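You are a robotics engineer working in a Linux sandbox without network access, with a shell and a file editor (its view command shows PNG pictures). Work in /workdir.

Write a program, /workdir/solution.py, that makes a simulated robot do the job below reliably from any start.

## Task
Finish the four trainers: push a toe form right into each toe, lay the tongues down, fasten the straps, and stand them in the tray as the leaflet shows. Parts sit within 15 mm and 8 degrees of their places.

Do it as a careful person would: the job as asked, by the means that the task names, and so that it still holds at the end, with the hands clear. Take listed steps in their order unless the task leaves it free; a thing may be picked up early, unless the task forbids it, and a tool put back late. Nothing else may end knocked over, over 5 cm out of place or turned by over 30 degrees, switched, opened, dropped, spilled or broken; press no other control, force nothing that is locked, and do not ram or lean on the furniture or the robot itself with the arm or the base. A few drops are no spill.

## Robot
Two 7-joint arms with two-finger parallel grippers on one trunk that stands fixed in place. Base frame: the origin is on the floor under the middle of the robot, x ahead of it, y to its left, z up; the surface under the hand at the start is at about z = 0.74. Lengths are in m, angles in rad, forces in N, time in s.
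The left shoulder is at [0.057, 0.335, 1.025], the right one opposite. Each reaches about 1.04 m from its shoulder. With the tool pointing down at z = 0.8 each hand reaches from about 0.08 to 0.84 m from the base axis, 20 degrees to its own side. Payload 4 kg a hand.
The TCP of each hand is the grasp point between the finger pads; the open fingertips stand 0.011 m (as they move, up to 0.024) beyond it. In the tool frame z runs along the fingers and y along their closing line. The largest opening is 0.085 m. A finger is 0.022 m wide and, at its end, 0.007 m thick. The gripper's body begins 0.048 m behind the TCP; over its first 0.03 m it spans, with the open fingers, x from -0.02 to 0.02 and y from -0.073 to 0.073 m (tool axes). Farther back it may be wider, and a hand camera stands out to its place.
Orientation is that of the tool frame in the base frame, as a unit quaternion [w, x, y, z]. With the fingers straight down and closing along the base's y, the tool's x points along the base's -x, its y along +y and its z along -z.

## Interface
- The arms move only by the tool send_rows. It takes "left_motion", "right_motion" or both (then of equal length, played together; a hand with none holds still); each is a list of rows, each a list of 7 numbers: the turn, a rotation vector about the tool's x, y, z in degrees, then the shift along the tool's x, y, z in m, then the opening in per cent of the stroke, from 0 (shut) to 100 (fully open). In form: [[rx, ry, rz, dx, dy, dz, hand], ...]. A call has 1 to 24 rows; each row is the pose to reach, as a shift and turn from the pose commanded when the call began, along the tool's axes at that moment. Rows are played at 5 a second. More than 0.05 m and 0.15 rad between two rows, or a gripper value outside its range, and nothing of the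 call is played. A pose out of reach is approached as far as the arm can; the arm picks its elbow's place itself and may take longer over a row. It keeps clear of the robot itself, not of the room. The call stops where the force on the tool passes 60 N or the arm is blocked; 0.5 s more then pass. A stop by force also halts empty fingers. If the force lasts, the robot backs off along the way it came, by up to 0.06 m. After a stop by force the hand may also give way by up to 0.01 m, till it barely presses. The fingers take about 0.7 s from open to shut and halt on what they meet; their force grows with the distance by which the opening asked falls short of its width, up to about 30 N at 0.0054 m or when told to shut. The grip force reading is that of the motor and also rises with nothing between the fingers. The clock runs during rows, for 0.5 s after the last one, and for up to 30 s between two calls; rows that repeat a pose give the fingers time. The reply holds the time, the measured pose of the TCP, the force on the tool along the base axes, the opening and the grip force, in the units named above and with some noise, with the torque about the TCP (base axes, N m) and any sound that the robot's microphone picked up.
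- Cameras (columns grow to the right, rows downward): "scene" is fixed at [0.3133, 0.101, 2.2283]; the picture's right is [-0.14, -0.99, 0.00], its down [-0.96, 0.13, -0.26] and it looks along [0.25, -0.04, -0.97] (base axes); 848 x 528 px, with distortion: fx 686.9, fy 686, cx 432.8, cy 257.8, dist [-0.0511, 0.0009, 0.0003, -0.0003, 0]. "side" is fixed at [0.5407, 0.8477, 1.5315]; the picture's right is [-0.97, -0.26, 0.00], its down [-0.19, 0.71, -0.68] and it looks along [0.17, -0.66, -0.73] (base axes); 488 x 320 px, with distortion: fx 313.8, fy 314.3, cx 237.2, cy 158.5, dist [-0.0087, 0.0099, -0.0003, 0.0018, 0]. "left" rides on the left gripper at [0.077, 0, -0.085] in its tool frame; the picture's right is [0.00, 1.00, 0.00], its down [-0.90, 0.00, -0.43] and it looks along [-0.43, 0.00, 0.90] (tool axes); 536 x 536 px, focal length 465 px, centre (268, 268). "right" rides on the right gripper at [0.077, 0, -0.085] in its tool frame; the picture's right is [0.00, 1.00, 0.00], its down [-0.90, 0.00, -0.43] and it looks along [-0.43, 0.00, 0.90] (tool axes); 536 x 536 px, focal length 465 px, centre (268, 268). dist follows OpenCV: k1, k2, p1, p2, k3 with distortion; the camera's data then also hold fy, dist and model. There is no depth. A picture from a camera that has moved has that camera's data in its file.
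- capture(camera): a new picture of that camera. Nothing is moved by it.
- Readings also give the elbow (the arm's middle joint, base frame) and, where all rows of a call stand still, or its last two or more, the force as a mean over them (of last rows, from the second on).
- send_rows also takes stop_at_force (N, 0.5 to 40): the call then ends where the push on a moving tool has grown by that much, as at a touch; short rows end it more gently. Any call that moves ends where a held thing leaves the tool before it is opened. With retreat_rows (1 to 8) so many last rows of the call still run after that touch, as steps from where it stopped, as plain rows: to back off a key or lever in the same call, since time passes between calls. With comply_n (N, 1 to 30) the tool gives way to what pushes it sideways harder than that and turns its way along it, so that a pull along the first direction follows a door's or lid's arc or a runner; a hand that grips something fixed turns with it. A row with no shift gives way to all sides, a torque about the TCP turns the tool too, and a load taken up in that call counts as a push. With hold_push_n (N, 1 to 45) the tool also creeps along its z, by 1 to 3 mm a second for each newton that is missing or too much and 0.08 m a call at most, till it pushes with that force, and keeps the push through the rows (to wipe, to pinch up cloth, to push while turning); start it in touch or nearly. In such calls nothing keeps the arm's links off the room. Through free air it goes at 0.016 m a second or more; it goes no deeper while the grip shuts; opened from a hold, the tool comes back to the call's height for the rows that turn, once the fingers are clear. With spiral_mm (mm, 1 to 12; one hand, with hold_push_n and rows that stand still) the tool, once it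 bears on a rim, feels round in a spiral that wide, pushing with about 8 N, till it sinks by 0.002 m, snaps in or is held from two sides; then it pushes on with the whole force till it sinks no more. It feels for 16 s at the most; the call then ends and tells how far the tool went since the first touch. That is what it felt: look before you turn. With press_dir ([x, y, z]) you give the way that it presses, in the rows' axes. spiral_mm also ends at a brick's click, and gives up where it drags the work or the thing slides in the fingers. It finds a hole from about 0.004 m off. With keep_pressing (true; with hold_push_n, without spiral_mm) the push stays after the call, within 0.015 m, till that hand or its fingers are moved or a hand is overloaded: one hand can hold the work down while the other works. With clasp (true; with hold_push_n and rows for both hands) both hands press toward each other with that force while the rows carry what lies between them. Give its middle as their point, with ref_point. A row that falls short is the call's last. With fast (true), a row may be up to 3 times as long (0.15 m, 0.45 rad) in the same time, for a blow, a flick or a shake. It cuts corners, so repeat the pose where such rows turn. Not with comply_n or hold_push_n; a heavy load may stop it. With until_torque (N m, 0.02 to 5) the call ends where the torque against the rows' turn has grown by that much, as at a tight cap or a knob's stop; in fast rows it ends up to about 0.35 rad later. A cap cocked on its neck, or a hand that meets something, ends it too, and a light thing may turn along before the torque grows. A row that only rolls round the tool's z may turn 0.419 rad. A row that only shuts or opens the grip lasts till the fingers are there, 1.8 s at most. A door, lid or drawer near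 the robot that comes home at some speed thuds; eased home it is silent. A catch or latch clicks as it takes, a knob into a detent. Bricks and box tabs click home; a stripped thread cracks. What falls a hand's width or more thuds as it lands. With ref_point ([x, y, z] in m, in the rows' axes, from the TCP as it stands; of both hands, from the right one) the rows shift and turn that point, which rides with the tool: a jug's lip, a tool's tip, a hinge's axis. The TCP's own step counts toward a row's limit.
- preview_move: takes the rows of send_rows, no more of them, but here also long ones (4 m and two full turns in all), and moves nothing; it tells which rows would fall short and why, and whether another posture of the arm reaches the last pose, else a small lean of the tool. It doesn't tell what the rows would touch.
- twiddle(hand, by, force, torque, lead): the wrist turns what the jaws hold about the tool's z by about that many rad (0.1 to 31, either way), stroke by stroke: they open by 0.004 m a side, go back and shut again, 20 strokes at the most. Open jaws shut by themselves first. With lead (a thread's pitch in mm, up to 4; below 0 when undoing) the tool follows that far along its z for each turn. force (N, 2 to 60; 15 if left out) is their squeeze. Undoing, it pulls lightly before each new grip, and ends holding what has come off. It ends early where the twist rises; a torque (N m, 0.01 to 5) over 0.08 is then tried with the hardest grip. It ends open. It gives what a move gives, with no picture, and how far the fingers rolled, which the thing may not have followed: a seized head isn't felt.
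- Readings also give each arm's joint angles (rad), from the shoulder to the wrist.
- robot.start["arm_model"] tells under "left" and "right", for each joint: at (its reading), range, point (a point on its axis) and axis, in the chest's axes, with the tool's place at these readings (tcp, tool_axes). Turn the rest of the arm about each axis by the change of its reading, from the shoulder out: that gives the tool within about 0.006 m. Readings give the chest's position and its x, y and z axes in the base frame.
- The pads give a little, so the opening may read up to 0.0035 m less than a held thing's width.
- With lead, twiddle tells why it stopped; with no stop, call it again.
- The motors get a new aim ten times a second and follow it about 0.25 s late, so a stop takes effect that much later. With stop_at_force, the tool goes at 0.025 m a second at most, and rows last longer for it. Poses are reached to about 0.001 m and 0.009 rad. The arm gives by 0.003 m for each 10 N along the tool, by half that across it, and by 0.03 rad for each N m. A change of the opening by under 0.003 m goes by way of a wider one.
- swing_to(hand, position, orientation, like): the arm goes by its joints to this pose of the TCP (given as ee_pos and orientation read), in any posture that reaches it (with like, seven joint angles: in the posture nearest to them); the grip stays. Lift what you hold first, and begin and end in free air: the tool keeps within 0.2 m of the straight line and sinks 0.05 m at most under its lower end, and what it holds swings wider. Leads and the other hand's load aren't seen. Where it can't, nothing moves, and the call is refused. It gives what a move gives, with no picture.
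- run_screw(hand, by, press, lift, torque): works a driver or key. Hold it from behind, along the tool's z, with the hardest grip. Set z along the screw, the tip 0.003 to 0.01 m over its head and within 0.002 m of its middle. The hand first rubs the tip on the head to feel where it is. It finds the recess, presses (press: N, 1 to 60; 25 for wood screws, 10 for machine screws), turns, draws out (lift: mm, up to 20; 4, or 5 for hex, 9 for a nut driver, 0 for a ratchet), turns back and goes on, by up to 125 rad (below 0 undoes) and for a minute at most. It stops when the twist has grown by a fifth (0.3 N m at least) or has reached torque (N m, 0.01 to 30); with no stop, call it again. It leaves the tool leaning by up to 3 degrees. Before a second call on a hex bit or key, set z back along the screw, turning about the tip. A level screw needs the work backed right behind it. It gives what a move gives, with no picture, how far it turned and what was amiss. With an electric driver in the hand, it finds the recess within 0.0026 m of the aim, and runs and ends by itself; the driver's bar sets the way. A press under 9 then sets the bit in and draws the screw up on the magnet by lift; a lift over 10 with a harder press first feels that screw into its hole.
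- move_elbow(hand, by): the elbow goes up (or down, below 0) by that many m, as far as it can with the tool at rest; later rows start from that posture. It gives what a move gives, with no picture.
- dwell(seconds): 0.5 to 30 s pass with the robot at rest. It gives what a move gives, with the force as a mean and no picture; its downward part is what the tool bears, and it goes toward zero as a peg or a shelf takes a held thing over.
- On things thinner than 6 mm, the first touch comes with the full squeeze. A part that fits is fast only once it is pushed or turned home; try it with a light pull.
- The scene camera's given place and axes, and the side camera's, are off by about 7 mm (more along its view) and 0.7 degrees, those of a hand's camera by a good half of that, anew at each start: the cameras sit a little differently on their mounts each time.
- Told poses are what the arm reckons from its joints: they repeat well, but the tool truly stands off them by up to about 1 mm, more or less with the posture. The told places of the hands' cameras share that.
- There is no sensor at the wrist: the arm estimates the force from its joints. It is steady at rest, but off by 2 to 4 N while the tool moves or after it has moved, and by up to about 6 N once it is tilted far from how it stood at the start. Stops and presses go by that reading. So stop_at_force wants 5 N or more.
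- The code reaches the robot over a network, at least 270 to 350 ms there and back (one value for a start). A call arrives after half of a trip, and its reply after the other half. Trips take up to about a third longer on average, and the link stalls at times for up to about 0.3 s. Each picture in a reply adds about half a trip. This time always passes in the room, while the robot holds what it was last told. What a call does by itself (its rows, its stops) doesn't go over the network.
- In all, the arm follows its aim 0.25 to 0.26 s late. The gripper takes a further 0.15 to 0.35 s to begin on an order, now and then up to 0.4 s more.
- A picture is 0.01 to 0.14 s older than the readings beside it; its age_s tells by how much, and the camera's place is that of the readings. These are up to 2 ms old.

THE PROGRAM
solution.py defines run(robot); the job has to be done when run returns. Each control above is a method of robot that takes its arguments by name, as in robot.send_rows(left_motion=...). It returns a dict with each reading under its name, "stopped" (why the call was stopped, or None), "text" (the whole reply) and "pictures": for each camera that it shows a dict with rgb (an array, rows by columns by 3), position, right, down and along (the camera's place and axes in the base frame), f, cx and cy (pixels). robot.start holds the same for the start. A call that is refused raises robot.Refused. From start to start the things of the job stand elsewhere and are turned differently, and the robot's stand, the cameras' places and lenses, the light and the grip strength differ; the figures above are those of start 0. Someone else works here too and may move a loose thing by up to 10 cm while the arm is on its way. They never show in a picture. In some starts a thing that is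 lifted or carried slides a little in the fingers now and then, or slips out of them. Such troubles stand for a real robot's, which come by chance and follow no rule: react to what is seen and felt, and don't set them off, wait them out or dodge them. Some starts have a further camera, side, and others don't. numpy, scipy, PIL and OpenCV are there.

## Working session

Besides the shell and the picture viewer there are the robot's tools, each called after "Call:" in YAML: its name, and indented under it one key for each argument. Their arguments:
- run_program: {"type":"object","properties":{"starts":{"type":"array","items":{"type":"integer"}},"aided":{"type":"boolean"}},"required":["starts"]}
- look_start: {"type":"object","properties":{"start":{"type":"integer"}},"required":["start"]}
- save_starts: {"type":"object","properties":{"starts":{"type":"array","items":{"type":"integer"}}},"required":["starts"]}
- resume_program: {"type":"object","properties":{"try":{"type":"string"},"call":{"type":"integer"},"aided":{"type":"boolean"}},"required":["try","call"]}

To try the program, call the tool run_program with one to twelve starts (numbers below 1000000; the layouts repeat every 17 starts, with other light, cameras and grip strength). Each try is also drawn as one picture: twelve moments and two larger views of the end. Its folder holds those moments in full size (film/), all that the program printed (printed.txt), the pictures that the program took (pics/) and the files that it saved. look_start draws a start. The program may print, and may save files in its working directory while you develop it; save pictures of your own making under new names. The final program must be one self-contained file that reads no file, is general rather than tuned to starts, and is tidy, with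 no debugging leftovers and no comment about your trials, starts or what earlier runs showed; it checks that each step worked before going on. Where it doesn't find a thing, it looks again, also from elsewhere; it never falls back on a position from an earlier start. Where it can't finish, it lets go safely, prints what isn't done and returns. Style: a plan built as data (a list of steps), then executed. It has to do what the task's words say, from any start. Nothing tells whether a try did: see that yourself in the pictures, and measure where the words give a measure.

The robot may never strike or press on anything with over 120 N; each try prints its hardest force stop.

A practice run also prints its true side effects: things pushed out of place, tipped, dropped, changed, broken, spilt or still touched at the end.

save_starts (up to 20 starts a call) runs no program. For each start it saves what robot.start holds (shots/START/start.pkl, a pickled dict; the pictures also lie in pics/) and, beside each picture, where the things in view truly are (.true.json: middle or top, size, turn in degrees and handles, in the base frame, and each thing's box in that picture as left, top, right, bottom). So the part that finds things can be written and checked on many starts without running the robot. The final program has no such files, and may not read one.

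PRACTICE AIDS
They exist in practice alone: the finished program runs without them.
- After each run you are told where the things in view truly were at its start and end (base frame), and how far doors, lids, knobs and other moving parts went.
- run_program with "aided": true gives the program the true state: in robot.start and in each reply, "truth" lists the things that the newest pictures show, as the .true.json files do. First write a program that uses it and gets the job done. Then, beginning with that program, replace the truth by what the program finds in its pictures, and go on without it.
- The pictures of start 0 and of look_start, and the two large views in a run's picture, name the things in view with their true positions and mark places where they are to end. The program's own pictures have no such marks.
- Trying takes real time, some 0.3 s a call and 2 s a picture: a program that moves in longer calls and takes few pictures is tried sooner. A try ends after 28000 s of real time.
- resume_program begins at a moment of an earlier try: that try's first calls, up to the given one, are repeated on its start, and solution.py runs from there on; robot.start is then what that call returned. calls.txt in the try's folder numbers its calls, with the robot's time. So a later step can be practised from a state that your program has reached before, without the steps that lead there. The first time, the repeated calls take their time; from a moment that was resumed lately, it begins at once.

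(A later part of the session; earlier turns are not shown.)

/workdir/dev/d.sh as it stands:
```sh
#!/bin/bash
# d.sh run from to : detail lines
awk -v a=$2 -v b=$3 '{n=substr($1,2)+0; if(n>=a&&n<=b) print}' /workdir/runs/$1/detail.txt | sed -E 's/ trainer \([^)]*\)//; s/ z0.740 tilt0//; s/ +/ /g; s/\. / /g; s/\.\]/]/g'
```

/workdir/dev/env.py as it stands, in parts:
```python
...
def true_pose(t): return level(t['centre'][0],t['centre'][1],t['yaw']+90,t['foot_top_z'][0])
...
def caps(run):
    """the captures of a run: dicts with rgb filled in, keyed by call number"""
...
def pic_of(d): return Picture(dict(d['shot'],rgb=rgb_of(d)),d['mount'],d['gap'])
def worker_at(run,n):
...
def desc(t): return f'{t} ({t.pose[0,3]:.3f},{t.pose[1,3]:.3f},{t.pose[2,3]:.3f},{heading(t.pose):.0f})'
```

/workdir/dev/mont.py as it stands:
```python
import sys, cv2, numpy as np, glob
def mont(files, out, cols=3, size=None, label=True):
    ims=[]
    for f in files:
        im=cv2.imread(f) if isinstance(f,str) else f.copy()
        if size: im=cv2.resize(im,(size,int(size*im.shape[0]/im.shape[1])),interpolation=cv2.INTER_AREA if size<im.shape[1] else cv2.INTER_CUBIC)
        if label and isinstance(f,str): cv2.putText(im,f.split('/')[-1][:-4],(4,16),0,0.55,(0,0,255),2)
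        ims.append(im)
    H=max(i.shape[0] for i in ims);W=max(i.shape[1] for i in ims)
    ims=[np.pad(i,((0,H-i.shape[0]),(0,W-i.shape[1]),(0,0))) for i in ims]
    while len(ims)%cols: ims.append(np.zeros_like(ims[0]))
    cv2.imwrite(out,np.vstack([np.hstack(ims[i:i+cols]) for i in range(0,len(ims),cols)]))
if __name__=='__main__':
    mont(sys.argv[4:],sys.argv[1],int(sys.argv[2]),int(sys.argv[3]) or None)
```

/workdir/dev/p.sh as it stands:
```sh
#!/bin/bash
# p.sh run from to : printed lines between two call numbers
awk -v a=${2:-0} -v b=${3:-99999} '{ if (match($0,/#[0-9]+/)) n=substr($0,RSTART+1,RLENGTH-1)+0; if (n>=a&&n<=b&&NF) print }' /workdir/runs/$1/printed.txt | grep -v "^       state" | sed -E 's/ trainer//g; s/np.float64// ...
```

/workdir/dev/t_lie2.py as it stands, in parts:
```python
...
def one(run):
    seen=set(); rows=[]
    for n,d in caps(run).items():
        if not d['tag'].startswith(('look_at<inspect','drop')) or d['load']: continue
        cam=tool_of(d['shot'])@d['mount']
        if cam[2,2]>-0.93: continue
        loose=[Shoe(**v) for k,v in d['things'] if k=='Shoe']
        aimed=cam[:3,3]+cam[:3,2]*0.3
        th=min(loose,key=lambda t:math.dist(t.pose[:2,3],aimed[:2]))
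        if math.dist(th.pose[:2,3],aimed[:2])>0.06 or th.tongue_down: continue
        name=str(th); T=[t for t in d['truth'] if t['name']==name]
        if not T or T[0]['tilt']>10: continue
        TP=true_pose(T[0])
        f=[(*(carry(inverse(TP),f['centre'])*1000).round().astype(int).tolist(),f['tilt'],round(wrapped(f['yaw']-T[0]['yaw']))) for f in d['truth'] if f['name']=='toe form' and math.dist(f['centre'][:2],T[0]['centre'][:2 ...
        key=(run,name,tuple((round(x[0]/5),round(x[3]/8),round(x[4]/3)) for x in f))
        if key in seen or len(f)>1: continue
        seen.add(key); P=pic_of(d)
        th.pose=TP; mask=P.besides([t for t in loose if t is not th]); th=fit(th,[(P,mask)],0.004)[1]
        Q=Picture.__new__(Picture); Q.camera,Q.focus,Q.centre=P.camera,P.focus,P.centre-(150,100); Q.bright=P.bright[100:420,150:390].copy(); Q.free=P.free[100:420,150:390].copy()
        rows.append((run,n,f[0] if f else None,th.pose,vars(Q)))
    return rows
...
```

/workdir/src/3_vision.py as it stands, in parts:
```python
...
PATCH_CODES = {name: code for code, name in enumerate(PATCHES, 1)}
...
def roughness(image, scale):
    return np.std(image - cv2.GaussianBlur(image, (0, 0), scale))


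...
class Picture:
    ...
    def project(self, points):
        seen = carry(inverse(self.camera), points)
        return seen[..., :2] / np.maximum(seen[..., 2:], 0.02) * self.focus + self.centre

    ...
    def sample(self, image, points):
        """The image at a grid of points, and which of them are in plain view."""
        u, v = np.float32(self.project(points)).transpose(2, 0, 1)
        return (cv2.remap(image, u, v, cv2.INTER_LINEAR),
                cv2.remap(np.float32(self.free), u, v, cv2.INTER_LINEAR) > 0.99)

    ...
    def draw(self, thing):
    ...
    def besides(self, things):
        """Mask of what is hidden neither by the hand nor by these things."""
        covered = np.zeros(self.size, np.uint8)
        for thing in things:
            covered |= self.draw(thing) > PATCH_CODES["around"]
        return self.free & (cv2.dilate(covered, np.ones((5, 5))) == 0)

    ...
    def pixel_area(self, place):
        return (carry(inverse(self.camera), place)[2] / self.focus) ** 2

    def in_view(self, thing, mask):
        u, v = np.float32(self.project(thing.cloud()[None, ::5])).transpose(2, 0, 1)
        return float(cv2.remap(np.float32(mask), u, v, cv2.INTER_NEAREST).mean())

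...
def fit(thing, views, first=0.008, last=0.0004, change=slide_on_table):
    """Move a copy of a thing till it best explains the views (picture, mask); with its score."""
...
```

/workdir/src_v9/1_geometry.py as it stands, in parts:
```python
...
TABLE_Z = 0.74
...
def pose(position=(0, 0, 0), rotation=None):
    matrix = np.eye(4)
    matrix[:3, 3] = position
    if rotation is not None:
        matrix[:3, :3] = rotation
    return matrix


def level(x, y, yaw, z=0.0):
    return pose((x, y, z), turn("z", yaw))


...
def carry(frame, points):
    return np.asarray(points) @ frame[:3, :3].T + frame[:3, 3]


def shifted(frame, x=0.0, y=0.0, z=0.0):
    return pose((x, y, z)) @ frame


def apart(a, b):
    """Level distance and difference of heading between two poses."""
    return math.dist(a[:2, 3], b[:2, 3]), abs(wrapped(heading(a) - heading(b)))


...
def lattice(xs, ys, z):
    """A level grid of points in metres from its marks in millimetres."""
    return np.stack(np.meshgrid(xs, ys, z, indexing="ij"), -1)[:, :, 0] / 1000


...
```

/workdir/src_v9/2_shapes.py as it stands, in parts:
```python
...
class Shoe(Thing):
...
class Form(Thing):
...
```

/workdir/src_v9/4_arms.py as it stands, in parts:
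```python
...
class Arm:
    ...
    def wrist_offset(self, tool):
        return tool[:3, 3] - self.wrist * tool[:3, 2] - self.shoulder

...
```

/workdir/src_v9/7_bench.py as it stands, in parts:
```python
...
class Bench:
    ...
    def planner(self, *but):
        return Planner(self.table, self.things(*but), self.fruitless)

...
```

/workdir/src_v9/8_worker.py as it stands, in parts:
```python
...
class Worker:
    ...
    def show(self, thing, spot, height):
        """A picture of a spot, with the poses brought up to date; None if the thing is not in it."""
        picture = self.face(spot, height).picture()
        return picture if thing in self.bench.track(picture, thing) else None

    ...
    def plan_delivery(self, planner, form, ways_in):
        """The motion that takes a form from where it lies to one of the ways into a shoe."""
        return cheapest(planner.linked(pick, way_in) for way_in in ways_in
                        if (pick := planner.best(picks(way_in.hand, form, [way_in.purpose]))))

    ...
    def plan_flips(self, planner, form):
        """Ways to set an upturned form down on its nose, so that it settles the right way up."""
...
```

View /workdir/v/show.png

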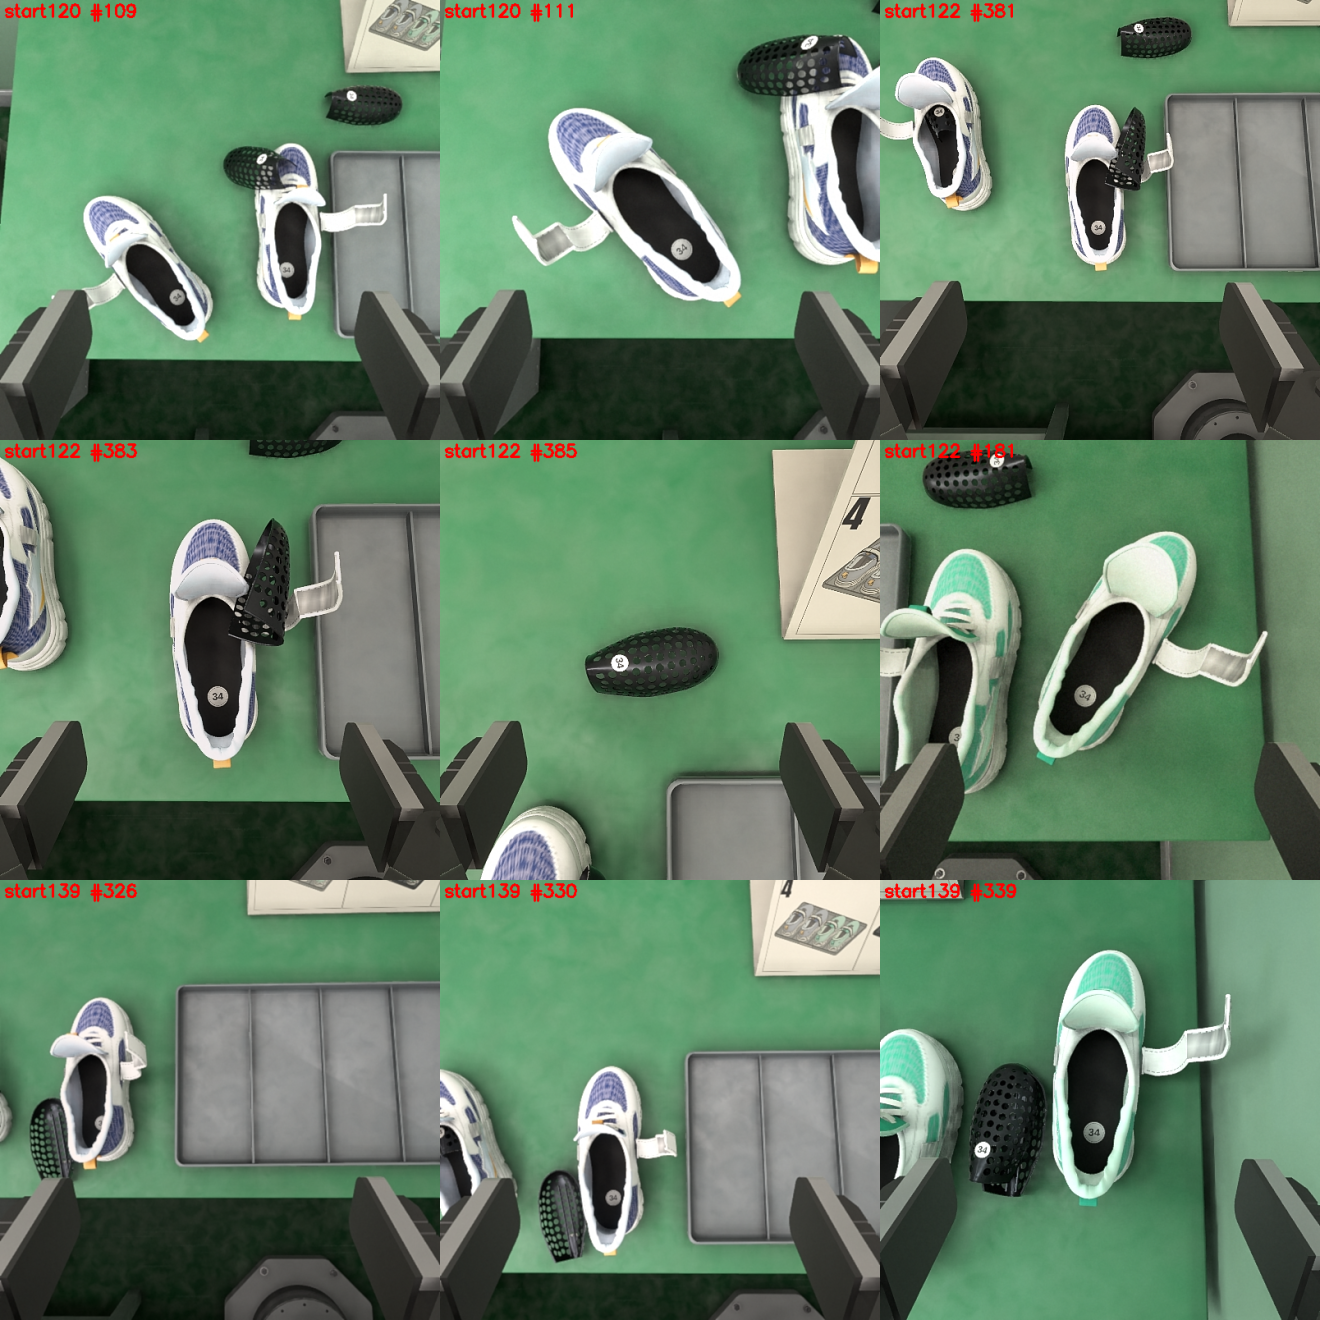

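```bash
cd /workdir && for d in runs/03[45]_start*; do echo -n "${d:5}: "; grep -h "saw .* trainer" $d/printed.txt | sed -E 's/.*saw (\w)\w+ (\w).*T\/S \[([0-9.-]+), ([0-9.-]+)\].*/\1\2 \3 \4/' | awk '{printf "%s:%d/%d\n",$1,$2,$3}' | awk '!s[$0]++' | tr '\n' ' ' | cut -c1-260; echo; done; dev/d.sh 035_start122 150 178 | cut -c1-200; cat dev/t_track.py
```

```text
034_start124: gl:60/86 gl:61/86 gl:61/87 br:60/86 br:62/86 gr:60/86 gr:61/86 bl:60/86 bl:62/86 bl:62/87 bl:62/88 gl:0/87 br:0/86 gr:0/86 bl:0/88 gl:0/86 gl:0/85 gl:0/0 br:0/0 gr:0/0 bl:0/0 #613:0/0 #615:0/0 #617:0/0 #621:0/0 #625:0/0 #629:0/0 #633:0/0 #637:0/0 #641:0/0 #645

034_start128: br:60/86 br:61/86 br:61/88 br:61/87 gl:60/86 gl:61/86 bl:60/86 bl:60/87 gr:60/86 gr:62/86 gl:0/86 bl:0/87 gl:0/0 bl:0/0 

034_start129: br:60/86 br:61/86 gl:60/86 gl:62/86 gr:60/86 gr:62/86 bl:60/86 bl:60/87 br:0/86 gl:0/86 gr:0/86 bl:0/88 br:0/0 gl:0/0 gr:0/0 bl:0/0 

034_start131: gl:60/86 gl:59/83 gl:63/84 br:60/86 br:62/86 gr:60/86 bl:60/86 br:0/86 br:0/0 

034_start134: gl:60/86 br:60/86 br:61/86 bl:60/86 bl:61/86 gr:60/86 gr:59/86 gr:60/87 gl:0/86 br:0/86 bl:0/86 gr:0/87 gl:0/0 br:0/0 bl:0/0 gr:0/0 

034_start136: br:60/86 br:59/86 br:65/86 gl:60/86 gl:62/86 bl:60/86 bl:61/86 gr:60/86 gr:62/86 br:0/87 gl:0/86 bl:0/86 gr:0/86 br:0/0 gl:0/0 bl:0/0 gr:0/0 

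034_start137: br:60/86 br:60/87 gl:60/86 gl:62/86 gl:62/87 gr:60/86 gr:61/86 gr:61/88 bl:60/86 br:0/87 gl:0/87 gr:0/88 bl:0/86 br:0/0 gl:0/0 gr:0/0 bl:0/0 

034_start139: br:60/86 br:61/86 gl:60/86 bl:60/86 bl:62/86 gr:60/86 gr:64/86 br:0/86 gl:0/86 bl:0/86 gr:0/86 br:0/0 gl:0/0 bl:0/0 gr:0/0 

034_start140: br:60/86 br:62/86 br:62/87 gl:60/86 gl:62/86 gl:62/87 gl:62/88 gr:60/86 gr:63/86 gr:63/87 gr:63/88 bl:60/86 bl:63/86 br:0/87 gl:0/88 gr:0/88 bl:0/86 br:0/0 gl:0/0 gr:0/0 bl:0/0 

035_start120: br:60/86 gl:60/86 gl:61/86 gl:61/87 gr:60/86 gr:62/86 gr:62/88 bl:59/86 

035_start122: br:60/86 br:61/87 br:61/88 gl:60/86 bl:60/86 bl:61/88 bl:71/88 

035_start125: br:60/86 br:59/86 bl:59/86 br:62/86 gl:60/86 gl:58/86 gr:59/86 gl:58/87 gl:62/87 gr:61/86 gr:61/88 

035_start126: gl:60/86 gl:59/86 gr:60/86 gl:62/86 gl:62/87 br:60/86 br:61/86 br:61/87 br:61/88 gr:59/86 gr:63/86 gr:63/88 bl:60/86 bl:61/86 bl:61/88 

035_start129: br:60/86 br:60/88 gl:60/86 gr:60/86 gl:62/86 gl:62/87 gr:62/86 bl:60/86 bl:61/86 bl:61/87 

035_start132: br:60/86 br:62/86 br:62/87 gl:60/86 gl:61/88 gl:61/87 gr:60/86 gr:59/86 gr:59/87 gr:59/88 bl:59/86 bl:59/87 bl:62/87 bl:62/88 

035_start137: br:60/86 br:60/87 br:60/88 gl:60/86 gr:60/86 gr:59/88 bl:60/86 

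035_start139: br:60/86 br:62/86 br:62/87 br:62/88 gl:60/86 gl:59/86 bl:60/86 gl:61/86 gl:61/87 gl:61/88 gr:59/86 

#150 t408 carry_form:1796 r [0.6 0.032 0.783] g64.1 F[0.4, 0.4, 0.4]
#151 t410 carry_form:1798 r [0.6 0.032 0.784] g47.5 F[0.1, -0.2, 0.6]
#152 t415 carry_form:1802 r [ 0.675 -0.302 0.966] g47.5 F[0.2, -0.1, -0.9] inhand [ 0 -0 -1] dtilt -1 dyaw 2
#153 t417 carry_form:1802 r [ 0.625 -0.362 0.921] g59.9 F[-0.9, -0.1, -0.3] inhand [ 75 -0 -49] dtilt 42 dyaw -102 | green left err(0.9,-1.8,-0.7) T/S [60.0, 86.0] form [-32 -1 78] t100 y-102
#154 t418 carry_form:1802 r [ 0.625 -0.362 0.921] g59.9 F[-1.6, -0.3, -0.6] inhand [ 76 -0 -49] dtilt 42 dyaw -101 | green left err(0.9,-1.8,-0.7) T/S [60.0, 86.0] form [-32 -1 78] t100 y-102
#155 t420 recover:1780 r [ 0.625 -0.362 0.921] g45.2 F[-1.7, -0.7, -0.8] inhand [ 76 -0 -49] dtilt 42 dyaw -101 | green left err(0.9,-1.8,-0.7) T/S [60.0, 86.0] form [-32 -1 78] t100 y-102
#156 t422 let_go:1760 r [ 0.625 -0.362 0.921] g64.1 F[-2.0, -0.7, -0.6] | green left err(0.9,-1.8,-0.7) T/S [60.0, 86.0] form [-32 -1 78] t100 y-102
#157 t424 rise:1623 r [ 0.624 -0.362 0.975] g64.1 F[-0.5, -0.3, -0.1]
#158 t425 begin:1648 r [ 0.624 -0.362 0.975] g85.1 F[-0.4, -0.4, -0.4]
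#159 t429 travel:1628 r [ 0.5 -0.358 1.177] g85.1 F[0.5, 0.8, -1.4]
#161 t432 travel:1628 r [ 0.549 -0.361 1.016] g85.1 F[-1.4, 0.9, -1.4]
#163 t434 begin:1648 r [ 0.549 -0.361 1.017] g75.2 F[-1.3, 0.8, -1.6]
#164 t436 travel:1628 r [ 0.58 -0.356 0.972] g75.2 F[-0.7, 0.5, -0.6]
#165 t438 carry_form:1792 r [ 0.579 -0.357 0.903] g75.2 F[-0.1, -0.6, -0.6] | green left err(-0.1,-2.0,-0.4) T/S [60.0, 86.0] form [-32 -1 78] t100 y-102
#167 t442 carry_form:1796 r [ 0.589 -0.358 0.851] g75.2 F[0.0, 1.4, -0.8] | green left err(-0.1,-2.0,-0.4) T/S [60.0, 86.0] form [-32 -1 78] t100 y-102
#168 t444 carry_form:1798 r [ 0.589 -0.358 0.852] g14.0 F[-1.0, -0.7, 0.5] | green left err(0.9,-13.0,8.6) T/S [60.0, 86.9] form [-29 -5 79] t130 y-142
#169 t445 carry_form:1798 r [ 0.589 -0.358 0.852] g14.0 F[-1.1, -0.9, 0.1] | green left err(0.9,-13.0,8.6) T/S [60.0, 86.9] form [-29 -5 79] t131 y-142
#170 t451 carry_form:1802 r [0.622 0.006 0.944] g13.7 F[-1.3, 1.3, -1.5] inhand [-16 5 -13] dtilt 50 dyaw -165
#171 t453 carry_form:1802 r [0.621 0.006 0.838] g13.7 F[-1.2, 0.8, -1.2] inhand [-16 4 -14] dtilt 50 dyaw -166
#172 t454 move_form:1809 r [0.621 0.006 0.824] g13.7 F[0.7, -0.1, -0.9] inhand [-16 5 -14] dtilt 50 dyaw -166
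#173 t455 move_form:1810 r [0.621 0.006 0.812] g13.7 F[-1.0, 1.2, -2.0] inhand [-16 5 -14] dtilt 50 dyaw -166
#174 t457 let_go:1760 r [0.621 0.006 0.812] g75.6 F[-0.8, 1.4, -2.1]
#175 t459 move_form:1812 r [0.621 0.006 0.863] g75.6 F[-0.5, 1.5, -1.5]
#176 t461 move_form:1813 r [0.621 0.006 0.974] g75.6 F[0.1, 0.5, -1.8]
#177 t462 begin:1648 r [0.621 0.006 0.973] g85.1 F[-0.7, 0.9, -0.6]
#178 t465 travel:1628 r [ 0.547 -0.361 1.017] g85.1 F[-0.2, 0.6, -1.1]
import sys; sys.path.insert(0,'/workdir/dev')
from env import *
ims=[]
for run in sys.argv[1:]:
    E=[]; tot=0; iv=[]
    for k,(n,d) in enumerate(caps(run).items()):
        if not d['tag'].startswith(('look_at','search')) or d['load']: continue
        if 'put_in_tray' not in d['tag'] and k%3: continue
        P=pic_of(d); B=Bench(); T={t['name']:t for t in d['truth']}; tot+=1
        for kk,v in d['things']:
            t=globals()[kk](**v)
            if kk=='Shoe':
                if str(t) in T: t.pose=true_pose(T[str(t)])
                B.shoes.append(t)
            elif kk=='Tray':
                B.tray=t
                if 'pair tray' in T: t.pose=true_pose(T['pair tray'])
        B.forms=[Form(true_pose(t)) for t in d['truth'] if t['name']=='toe form' and t['centre'][2]<0.77 and t['tilt']<10]
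        B.tray=tray=B.tray or tray
        before={t:t.pose for t in B.things()}; B.rediscover=lambda p:[]
        seen=B.track(P,B.tray)
        if d['tag'].startswith('look_at<put_in'): iv.append((round(P.in_view(B.tray,P.free|True),2),round(float(likeness(B.tray,P,P.besides(B.loose()))),2)))
        if B.tray in seen: E.append(np.round(np.array(apart(B.tray.pose,before[B.tray]))*(1000,1),1).tolist())
        bad=[('miss',str(t),round(float(likeness(t,P,P.besides(B.loose(t)))),2)) for t in B.missing]+[('moved',str(t),np.round(apart(t.pose,before[t]),3)) for t in B.loose() if t.pose is not before[t]]
        if bad:
            print('  ',run[9:],n,d['tag'][:20],bad); ims.append(cv2.resize(overlay(P,rgb_of(d),list(before)),(320,320),interpolation=cv2.INTER_AREA)); cv2.putText(ims[-1],run[9:]+' '+str(n),(5,20),0,0.7,(0,0,255),2)
    print(run,tot,'tray max',np.max(E,0),'n',len(E),'iv',iv[:8])
ims=ims[::max(1,len(ims)//15)][:15]
if ims:
    ims+=[np.zeros_like(ims[0])]*(-len(ims)%5)
    cv2.imwrite('/workdir/v/show.png',np.vstack([np.hstack(ims[i:i+5]) for i in range(0,len(ims),5)]))
```

```bash
cd /workdir && W=260 dev/p.sh 035_start122 425 452; dev/d.sh 035_start122 432 449 | cut -c1-200
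```

```text
 #425 TRUE MOVE toe form1 [0.689 0.16 0.778] -> [0.686 0.155 0.756] yaw 93.0 tilt 169
 #430 saw blue left (0.641,0.422,3) err(0.1,-1.3,-0.3) T/S [71.9, 88.0] form [ 36. -51. 81.] t111 y-157
#430 t957 put_form_in blue left
 #432 saw form (0.685,0.154,2) err(-1.3,-0.7,178.5) z0.725 tilt169
#432 t962 move_form form [right cost 4.6 at [0.675 0.154 0.834] yaw 2 tilt 60 roll 0]
 INHAND #440 t986 carry_form:1802 r [0.675 0.126 0.831] g58.9 F[0.7, 1.6, -1.8] inhand [ 1. -0. -11.] dtilt -47 dyaw -17
 #446 send_rows right hand out of reach, approached as far as the arm can: row 2 (row 2: the arm would meet the other arm; short by 0.023 m and 0.0 rad) [-0.8, 0.2, -1.2]
toe form in the blue left: the right hand was stopped on its way
#446 t995 recover
 #447 send_rows right hand out of reach, approached as far as the arm can: row 1 (row 1: the arm would meet the other arm; short by 0.02 m and 0.0 rad) [-0.4, 0.5, -1.3]
 #448 send_rows right hand out of reach, approached as far as the arm can: row 1 (row 1: the arm would meet the other arm; short by 0.02 m and 0.0 rad) [-0.2, 0.9, -1.5]
toe form in the blue left: the right hand was stopped on its way
#448 t997 recover
 #449 send_rows right hand out of reach, approached as far as the arm can: row 1 (row 1: the arm would meet the other arm; short by 0.02 m and 0.0 rad) [0.1, 0.9, -1.4]
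 #450 send_rows right hand out of reach, approached as far as the arm can: row 1 (row 1: the arm would meet the other arm; short by 0.02 m and 0.0 rad) [-0.1, 1.0, -1.1]
toe form in the blue left: the right hand was stopped on its way
#450 t999 recover
 #451 send_rows right hand out of reach, approached as far as the arm can: row 1 (row 1: the arm would meet the other arm; short by 0.02 m and 0.0 rad) [0.3, 1.1, -0.9]
 #452 send_rows right hand out of reach, approached as far as the arm can: row 1 (row 1: the arm would meet the other arm; short by 0.02 m and 0.0 rad) [0.4, 1.1, -1.1]
toe form in the blue left: the right hand was stopped on its way
#452 t1001 recover
#433 t967 travel:1628 l [0.44 0.33 1.096] g85.1 F[-0.6, 3.2, -0.5]
#434 t969 begin:1648 r [ 0.44 -0.33 1.095] g76.0 F[0.7, 0.1, -1.2]
#435 t973 travel:1628 r [0.675 0.154 0.971] g76.0 F[0.2, -0.2, -1.9]
#436 t975 carry_form:1792 r [0.675 0.155 0.834] g76.0 F[0.3, 1.7, -1.4]
#438 t979 carry_form:1796 r [0.675 0.154 0.785] g76.0 F[0.8, -0.2, -0.6]
#439 t980 carry_form:1798 r [0.675 0.154 0.785] g58.9 F[0.6, -0.3, -0.2]
#440 t986 carry_form:1802 r [0.675 0.126 0.831] g58.9 F[0.7, 1.6, -1.8] inhand [ 1 -0 -11] dtilt -47 dyaw -17
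#441 t988 carry_form:1802 r [0.675 0.125 0.831] g58.9 F[0.4, 0.8, -2.0] inhand [ 1 -0 -10] dtilt -51 dyaw -0
#442 t989 move_form:1809 r [0.674 0.126 0.819] g58.9 F[0.3, 0.5, -1.6] inhand [ 0 0 -10] dtilt -51 dyaw -0
#443 t990 move_form:1810 r [0.674 0.126 0.805] g58.9 F[0.1, 0.4, -2.0] inhand [ 0 0 -10] dtilt -51 dyaw -0
#444 t992 let_go:1760 r [0.674 0.126 0.806] g76.0 F[0.1, 0.3, -2.7]
#445 t994 move_form:1812 r [0.674 0.126 0.856] g76.0 F[1.4, -1.3, -1.2]
#446 t995 move_form:1813 r [0.674 0.124 0.882] g76.0 F[-0.8, 0.2, -1.2]
#447 t996 rise:1623 r [0.674 0.124 0.882] g76.0 F[-0.4, 0.5, -1.3]
#448 t997 rise:1623 r [0.674 0.124 0.882] g76.0 F[-0.2, 0.9, -1.5]
#449 t998 rise:1623 r [0.674 0.124 0.882] g76.0 F[0.1, 0.9, -1.4]
```

```bash
cd /workdir && ls runs/035_start122 | grep -v cap_ | head; sed -n '433,447p' runs/035_start122/calls.txt | cut -c1-250; cd dev; python3 - <<'E'
from env import *
W,B,d=worker_at('035_start122',437)
f=[f for f in B.forms if f.upturned][0]; print(desc(f))
P=B.planner(f); ways=W.plan_flips(P,f); m=W.plan_delivery(P,f,ways)
a=m.hand.arm; print(a.upper,a.fore,a.wrist,a.reach)
for l in m.legs: T=l.goals[-1]; print(T[:3,3],'z',T[:3,2],'wrist',a.wrist_offset(T)+a.shoulder)
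E
```

```text
calls.txt
detail.txt
film
film.png
pics
printed.txt
solution.py
433 967.4 s swing_to
434 968.9 s send_rows
435 973.4 s swing_to
436 975.2 s send_rows
437 975.5 s capture
438 978.9 s send_rows
439 980.5 s send_rows
440 986.2 s send_rows
441 987.7 s send_rows
442 988.9 s send_rows
443 990.3 s send_rows
444 992.0 s send_rows
445 993.8 s send_rows
446 995.0 s send_rows
447 996.1 s send_rows
form (0.685,0.154,0.745,2)
0.4207364032378438 0.3143532827662556 0.30949994299041284 0.7280896860040994
[0.675 0.154 0.834] z [ 0.866  0.023 -0.5  ] wrist [0.407 0.147 0.989]
[0.675 0.154 0.784] z [ 0.866  0.023 -0.5  ] wrist [0.407 0.147 0.939]
[0.675 0.154 0.809] z [ 0.866  0.023 -0.5  ] wrist [0.407 0.147 0.964]
[0.674 0.125 0.831] z [ 0.667 -0.378 -0.643] wrist [0.468 0.242 1.03 ]
[0.674 0.125 0.831] z [ 0.667 -0.378 -0.643] wrist [0.468 0.242 1.03 ]
[0.674 0.125 0.806] z [ 0.667 -0.378 -0.643] wrist [0.468 0.242 1.005]
[0.674 0.125 0.856] z [ 0.667 -0.378 -0.643] wrist [0.468 0.242 1.055]
[0.672 0.122 0.98 ] z [ 0.667 -0.378 -0.643] wrist [0.466 0.239 1.179]
```

```bash
cd /workdir/dev && cat t_up.py; cat > t_up2.py <<'E'
from env import *
ims=[]
for run in sorted(glob.glob('/workdir/runs/03[345]_start*'))+sorted(glob.glob('/workdir/runs/02[689]_start*')):
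    run=run.split('/')[-1]
    try: C=caps(run)
    except AssertionError: continue
    last=None
    for n,d in C.items():
        if not d['tag'].startswith('look_at<put_fo'): continue
        for t in d['truth']:
            if t['name']=='toe form' and t['tilt']>150 and t['centre'][2]<0.77:
                if last is not None and math.dist(last,t['centre'])<0.004: continue
                P=pic_of(d); px=P.project(np.array(t['centre']))
                if np.abs(px-268).max()>90: continue
                last=t['centre']
                fl=TABLE_Z+(0.005 if t['centre'][2]>0.754 else 0)
                f=Form(level(*t['centre'][:2],t['yaw']+90,fl),True)
                g=lattice(np.arange(-80,80,0.8),np.arange(-48,48,0.8),15)
                u,v=np.float32(P.project(carry(f.pose,g))).transpose(2,0,1)
                im=cv2.remap(cv2.imread(d['png']),u,v,cv2.INTER_CUBIC); im=np.uint8(255*(im/255.)**0.6)
                r=[roughness(np.log(P.sample(P.bright,carry(fr,lattice(range(30,47),range(-14,15),10)))[0]+0.05),2.5) for fr in (f.pose,f.pose@level(0,0,180))]
                s=[fit(Form(fr,True),[(P,P.free)],0.008)[0] for fr in (f.pose,f.pose@level(0,0,180))]
                print(len(ims),run,n,t['tilt'],np.round(r,3),np.round(s),round(s[0]/s[1],3))
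                cv2.putText(im,str(len(ims)),(2,14),0,0.5,(0,0,255),1); ims.append(im)
ims+=[np.zeros_like(ims[0])]*(-len(ims)%8)
cv2.imwrite('/workdir/v/show.png',np.vstack([np.hstack(ims[i:i+8]) for i in range(0,len(ims),8)]))
E
python3 t_up2.py | tail -30
```

```text
import sys; sys.path.insert(0,'/workdir/dev')
from env import *
from multiprocessing import Pool
def one(run):
    out=[]; seen=Counter(); table=layout(int(run.split('start')[1])%17)[4]
    for n,d in caps(run).items():
        if d['load'] or np.allclose(d['mount'],CAMERA_MOUNT) or 'glance' in d['tag']: continue
        P=None; found=None
        B=Bench(); B.table=table
        B.shoes=[Shoe(**v) for k,v in d['things'] if k=='Shoe']; B.tray=([Tray(**v) for k,v in d['things'] if k=='Tray'] or [None])[0]
        for t in d['truth']:
            if t['name']!='toe form' or t['centre'][2]>0.778 or t['centre'][2]<0.7: continue
            up=t['tilt']>90
            f=Form(level(*t['centre'][:2],t['yaw']+(-90 if up else 90),0.74 if t['centre'][2]<0.763 else 0.745),up)
            if seen[tuple(t['centre'])]>=(4 if up else 1): continue
            P=P or pic_of(d); mask=B.mask(P,f)
            if P.in_view(f,mask)<0.7: continue
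            seen[tuple(t['centre'])]+=1
            if found is None:
                t0=time.process_time(); found=find_forms(P,B.tray,mask); t0=time.process_time()-t0
                if t0>3: out.append((False,0,run,n,'SLOW',t0))
                for g in found:
                    if all(math.dist(g.pose[:2,3],u['centre'][:2])>0.03 for u in d['truth'] if u['name']=='toe form'): out.append((False,0,run,n,'FALSE',desc(g),g.upturned))
            g=min(found,key=lambda g:apart(g.pose,f.pose)[0],default=None)
            if g is None or apart(g.pose,f.pose)[0]>0.03: out.append((False,up,run,n,t['tilt'],'NOT FOUND',round(P.in_view(f,mask),2))); continue
            dd,a=apart(g.pose,f.pose)
            out.append((g.upturned==up and dd<0.006 and a<8,up,run,n,t['tilt'],g.upturned,round(float(likeness(g,P,mask)),2),(1000*carry(inverse(f.pose),g.pose[:3,3])[:2]).round(),round(a),round(P.in_view(f,mask),2)))
    return out
runs=[r.split('/')[-1] for r in sorted(glob.glob('/workdir/runs/03[124]_start*')+glob.glob('/workdir/runs/028_start*'))]
with Pool(2) as p: R=sum(p.map(one,runs),[])
print(len(R))
for r in R:
    if not r[0] or r[1]: print(*r)
18 035_start125 722 169 [0.218 0.109] [ 9897. 10019.] 0.988
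19 035_start125 737 169 [0.267 0.139] [8962. 9513.] 0.942
20 035_start126 72 156 [0.175 0.19 ] [10983. 11081.] 0.991
21 035_start126 137 173 [0.253 0.098] [11808. 12312.] 0.959
22 035_start126 153 169 [0.258 0.109] [8715. 9333.] 0.934
23 035_start126 358 169 [0.239 0.116] [10654. 10528.] 1.012
24 035_start129 243 169 [0.31  0.144] [8203. 8665.] 0.947
25 035_start129 255 169 [0.304 0.15 ] [ 9770. 10162.] 0.961
26 035_start129 267 169 [0.302 0.149] [8523. 9042.] 0.943
27 035_start129 282 169 [0.289 0.134] [ 9722. 10204.] 0.953
28 035_start132 268 169 [0.272 0.14 ] [10060. 10448.] 0.963
29 035_start132 339 169 [0.27  0.128] [ 9770. 10383.] 0.941
30 035_start132 622 152 [0.228 0.179] [10175. 10428.] 0.976
31 035_start132 654 169 [0.254 0.112] [10707. 10920.] 0.981
32 035_start132 667 169 [0.266 0.113] [10883. 10957.] 0.993
33 035_start132 679 169 [0.268 0.121] [10825. 11016.] 0.983
34 035_start132 691 169 [0.265 0.124] [11124. 11278.] 0.986
35 035_start132 720 161 [0.21  0.227] [10743. 10807.] 0.994
36 035_start132 735 169 [0.269 0.097] [10578. 10794.] 0.98
37 035_start132 750 164 [0.253 0.175] [10891. 11272.] 0.966
38 035_start137 370 169 [0.322 0.111] [ 9877. 10092.] 0.979
39 035_start137 385 169 [0.329 0.13 ] [10121. 10580.] 0.957
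40 035_start137 439 169 [0.329 0.143] [9195. 9514.] 0.966
41 035_start137 485 169 [0.31  0.141] [10113. 10344.] 0.978
42 035_start137 517 169 [0.337 0.133] [10122. 10188.] 0.993
43 035_start137 555 169 [0.33  0.137] [8681. 8856.] 0.98
44 035_start137 627 169 [0.315 0.14 ] [8656. 8801.] 0.983
45 035_start139 247 169 [0.264 0.132] [9362. 9728.] 0.962
46 035_start139 346 169 [0.267 0.106] [9206. 9837.] 0.936
47 035_start139 378 169 [0.279 0.124] [10071. 10471.] 0.962
```

View /workdir/v/show.png

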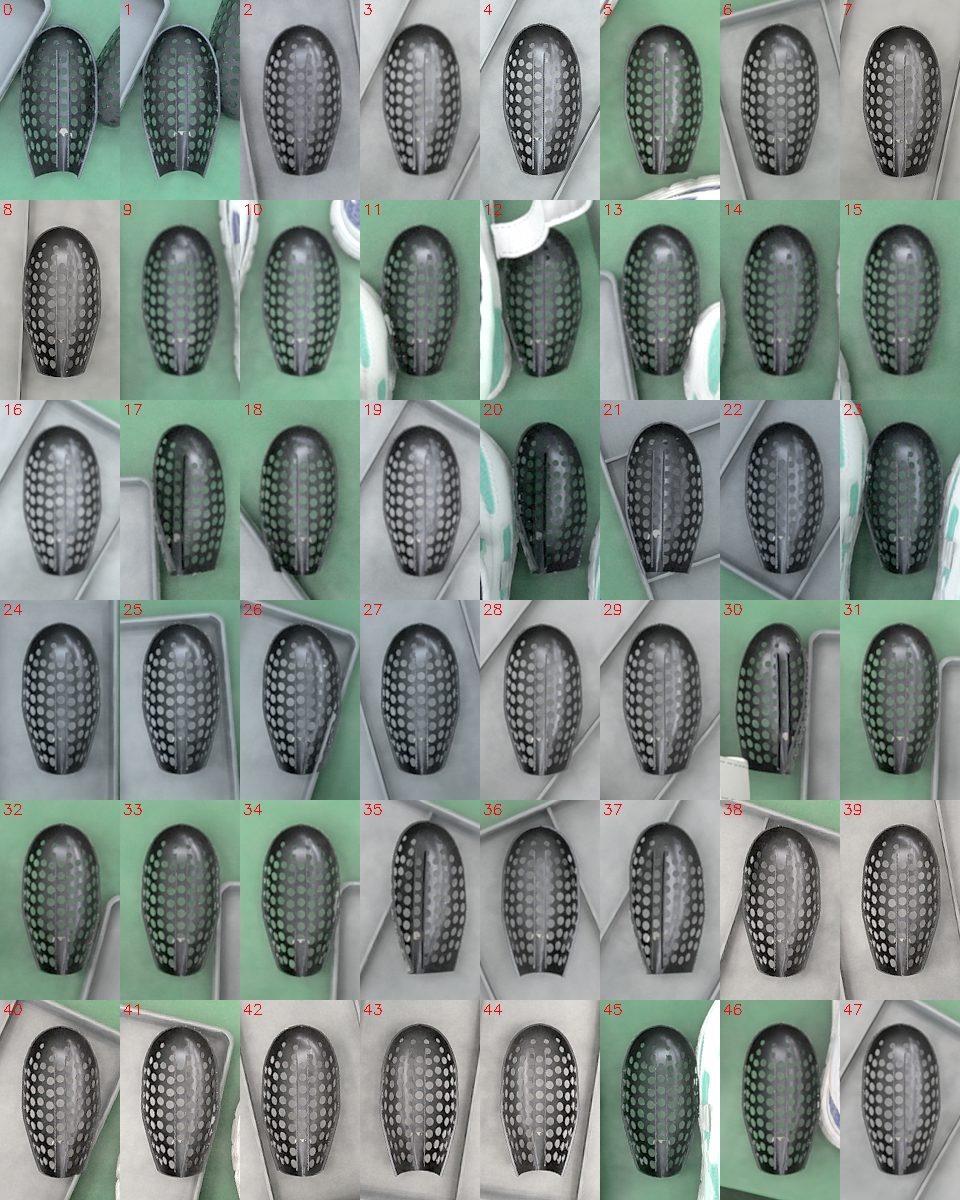

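```bash
cd /workdir/dev && cat > t_like.py <<'E'
from env import *
from multiprocessing import Pool
def shares(thing,P,mask):
    c=P.draw(thing)*mask; o=[]
    for kind,*names in [(thing.colour, thing.colour), ("black", "dark"),("leather", "white", "grey", thing.colour)]:
        p=c==PATCH_CODES[kind]
        o.append(sum(P.classes[n][p].mean() for n in names) if p.sum()*P.pixel_area(thing.pose[:3,3])>0.0008 else np.nan)
    return np.round(o,2)
def one(a):
    run,ns=a; out=[]; rng=np.random.default_rng(1); C=caps(run)
    for n in ns or [n for n in C if C[n]['tag'].startswith('look_at<insp')][::5]:
        d=C[n]; P=pic_of(d); T={t['name']:t for t in d['truth']}
        S=[Shoe(true_pose(T[k]),k.split()[0],1 if 'right' in k else -1,None,T[k[:-7]+'tongue']['now']<20 if k[:-7]+'tongue' in T else False,T[k[:-7]+'strap']['now']<20 if k[:-7]+'strap' in T else False) for k in T if k.endswith('trainer')]
        for s in S:
            m=P.besides([o for o in S if o is not s])
            if P.in_view(s,m)<0.6: continue
            f=fit(s,[(P,m)],0.004)[1]; out.append(('true',run,n,str(s),shares(f,P,m),np.round(apart(f.pose,s.pose),3)))
            if ns: continue
            for _ in range(2):
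                a=rng.uniform(0,6.28); r=rng.uniform(0.04,0.1)
                g=fit(replace(s,pose=shifted(s.pose@level(0,0,rng.uniform(-30,30)),r*math.cos(a),r*math.sin(a))),[(P,m)],0.004)[1]
                if apart(g.pose,s.pose)[0]>0.01 or apart(g.pose,s.pose)[1]>6: out.append(('wrong',run,n,str(s),shares(g,P,m),np.round(apart(g.pose,s.pose),3)))
    return out
with Pool(2) as p: R=sum(p.map(one,[('035_start122',[179,181,185,383]),('035_start120',[109,111,141,143])]+[(f'034_start{s}',None) for s in (124,129,134,137,140)],1),[])
for r in R:
    if r[1][:3]=='035' or r[0]=='wrong' and np.nanmin(r[4][1:])>0.3: print(*r)
A=np.array([r[4] for r in R if r[0]=='true' and r[1][:3]=='034']); print(len(A),np.nanpercentile(A,[0,5,50],axis=0),sum(r[0]=='wrong' for r in R))
E
nproc; time python3 t_like.py 2>&1 | tail -45
```

```text
2
wrong 034_start124 657 green right trainer [0.16 0.37 0.79] [ 0.037 13.407]
wrong 034_start124 671 blue left trainer [ nan 0.51 0.88] [ 0.068 18.049]
wrong 034_start124 671 blue right trainer [0.77  nan 0.83] [ 0.036 27.402]
wrong 034_start124 671 green left trainer [0.7   nan 0.97] [ 0.049 36.651]
wrong 034_start129 27 blue right trainer [0.09 0.36 0.33] [ 0.109 48.618]
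wrong 034_start129 175 green right trainer [ nan  nan 0.79] [0.092 2.204]
wrong 034_start129 228 green right trainer [ nan  nan 0.75] [ 0.076 15.141]
wrong 034_start129 327 green left trainer [0.68  nan 0.82] [ 0.053 39.555]
wrong 034_start129 649 blue right trainer [ nan 0.31 0.89] [0.072 9.978]
wrong 034_start129 649 green left trainer [0.76  nan 0.93] [ 0.035 26.515]
wrong 034_start129 659 green left trainer [0.72  nan 0.96] [ 0.044 33.551]
wrong 034_start129 659 green right trainer [0.55 0.5  0.52] [0.099 7.399]
wrong 034_start134 28 green right trainer [ nan  nan 0.65] [ 0.079 28.563]
wrong 034_start134 137 green left trainer [0.6  1.   0.54] [ 0.076 61.487]
wrong 034_start134 137 green right trainer [ nan  nan 0.68] [ 0.06  31.715]
wrong 034_start134 214 blue right trainer [0.64  nan 0.66] [ 0.088 65.664]
wrong 034_start134 664 blue left trainer [ nan 0.49 0.85] [ 0.027 10.645]
wrong 034_start134 664 green left trainer [0.43 0.51 0.84] [ 0.054 27.971]
wrong 034_start134 664 green left trainer [ nan  nan 0.99] [ 0.079 12.15 ]
wrong 034_start134 674 blue right trainer [0.82 0.49 0.8 ] [ 0.035 23.05 ]
wrong 034_start137 109 blue left trainer [ nan  nan 0.93] [0.078 1.219]
wrong 034_start137 287 green left trainer [0.69  nan 0.81] [ 0.049 36.697]
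wrong 034_start137 618 blue right trainer [0.76 0.43 0.8 ] [ 0.061 43.513]
wrong 034_start137 618 blue right trainer [0.72  nan 0.88] [ 0.053 39.434]
wrong 034_start137 618 green left trainer [0.67 0.4  0.9 ] [ 0.033 28.2  ]
wrong 034_start137 618 green left trainer [0.75  nan 0.88] [ 0.035 27.459]
wrong 034_start137 628 green left trainer [0.68  nan 0.94] [ 0.046 35.179]
wrong 034_start137 628 green left trainer [0.74 0.59 0.84] [ 0.042 31.565]
wrong 034_start137 628 green right trainer [0.82 0.51 0.69] [ 0.014 11.943]
wrong 034_start137 628 green right trainer [0.69  nan 0.86] [ 0.036 29.411]
wrong 034_start140 151 green right trainer [0.    nan 0.77] [0.097 7.392]
wrong 034_start140 291 green right trainer [ nan  nan 0.86] [0.088 1.391]
wrong 034_start140 627 green right trainer [0.63  nan 0.75] [ 0.061 49.845]
wrong 034_start140 627 green right trainer [0.63  nan 0.75] [ 0.06  49.041]
wrong 034_start140 717 blue left trainer [0.74 0.61 0.84] [ 0.035 27.042]
wrong 034_start140 717 blue left trainer [0.9  0.5  0.64] [ 0.012 10.556]
wrong 034_start140 717 blue right trainer [0.7   nan 0.91] [ 0.059 43.486]
wrong 034_start140 727 blue right trainer [0.73  nan 0.93] [ 0.051 35.878]
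wrong 034_start140 727 green left trainer [0.71  nan 0.98] [ 0.045 33.287]
wrong 034_start140 737 blue left trainer [0.82 0.4  0.78] [ 0.016 14.632]
wrong 034_start140 737 blue left trainer [0.01 0.54 0.43] [0.076 5.841]
wrong 034_start140 737 blue right trainer [0.8  0.65 0.88] [ 0.047 33.809]
106 [[0.76  0.24  0.86 ]
 [0.9   0.412 0.91 ]
 [0.95  0.8   0.965]] 113
real	0m35.068s
user	1m0.434s
sys	0m0.246s
```

```bash
cd /workdir/dev && sed -i "s/if r\[1\]\[:3\]=='035' or r\[0\]=='wrong' and np.nanmin(r\[4\]\[1:\])>0.3: print/if r[1][:3]=='035' or r[0]=='true' and np.nanmin(r[4])<0.6: print/" t_like.py && python3 t_like.py 2>&1 | tail -40
```

```text
true 035_start122 179 green left trainer [0.65 0.92 0.92] [0.003 0.607]
true 035_start122 179 green right trainer [0.97 0.85 0.93] [0.001 0.276]
true 035_start122 181 green left trainer [0.38 0.91 0.97] [0.002 0.028]
true 035_start122 181 green right trainer [0.96 0.88 0.93] [0.002 0.359]
true 035_start122 185 green left trainer [0.39 0.9  0.96] [0.002 0.552]
true 035_start122 185 green right trainer [0.96 0.86 0.93] [0.002 0.414]
true 035_start122 383 blue left trainer [0.97 0.91 0.84] [0.001 0.221]
true 035_start120 109 blue left trainer [0.65 0.88 0.89] [0.002 0.883]
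true 035_start120 109 blue right trainer [0.96 0.87 0.97] [0.001 0.193]
true 035_start120 111 blue left trainer [0.31 0.85 0.89] [0.002 0.028]
true 035_start120 111 blue right trainer [0.95 0.92 0.96] [0.001 0.   ]
true 035_start120 141 blue left trainer [0.4  0.79 0.9 ] [0.002 0.221]
true 035_start120 141 blue right trainer [0.96 0.91 0.97] [0.001 0.193]
true 035_start120 143 blue left trainer [0.66 0.85 0.92] [0.001 0.221]
true 035_start120 143 blue right trainer [0.94 0.92 0.96] [0.002 0.11 ]
true 034_start124 488 green left trainer [0.97 0.41 0.95] [0.001 0.552]
true 034_start124 617 green left trainer [0.93 0.55 0.92] [0.001 0.   ]
true 034_start124 637 green left trainer [0.93 0.55 0.93] [0.001 0.102]
true 034_start124 657 green left trainer [0.95 0.55 0.92] [0.001 0.237]
true 034_start124 671 blue left trainer [0.97 0.59 0.86] [0.001 0.414]
true 034_start124 671 green left trainer [0.97 0.42 0.97] [0.    0.276]
true 034_start129 540 green left trainer [0.96 0.24 0.98] [0.001 0.497]
true 034_start129 649 blue right trainer [0.98 0.57 0.95] [0.001 0.828]
true 034_start129 649 green right trainer [0.95 0.43 0.95] [0.001 0.552]
true 034_start129 659 green left trainer [0.94 0.58 0.93] [0.001 0.677]
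true 034_start134 664 blue left trainer [0.99 0.47 0.93] [0.001 0.   ]
true 034_start134 664 green left trainer [0.95 0.29 0.96] [0.001 0.938]
true 034_start137 509 green left trainer [0.92 0.34 0.98] [0.002 0.359]
true 034_start137 618 blue right trainer [0.98 0.57 0.93] [0.001 0.221]
true 034_start137 618 green right trainer [0.93 0.43 0.97] [0.002 0.718]
true 034_start137 628 green left trainer [0.88 0.57 0.93] [0.002 0.44 ]
true 034_start140 627 green left trainer [0.97 0.39 0.95] [0. 0.]
true 034_start140 727 blue right trainer [0.98 0.51 0.97] [0.001 1.214]
true 034_start140 727 green right trainer [0.94 0.37 0.98] [0.001 0.028]
106 [[0.76  0.24  0.86 ]
 [0.9   0.412 0.91 ]
 [0.95  0.8   0.965]] 113
```

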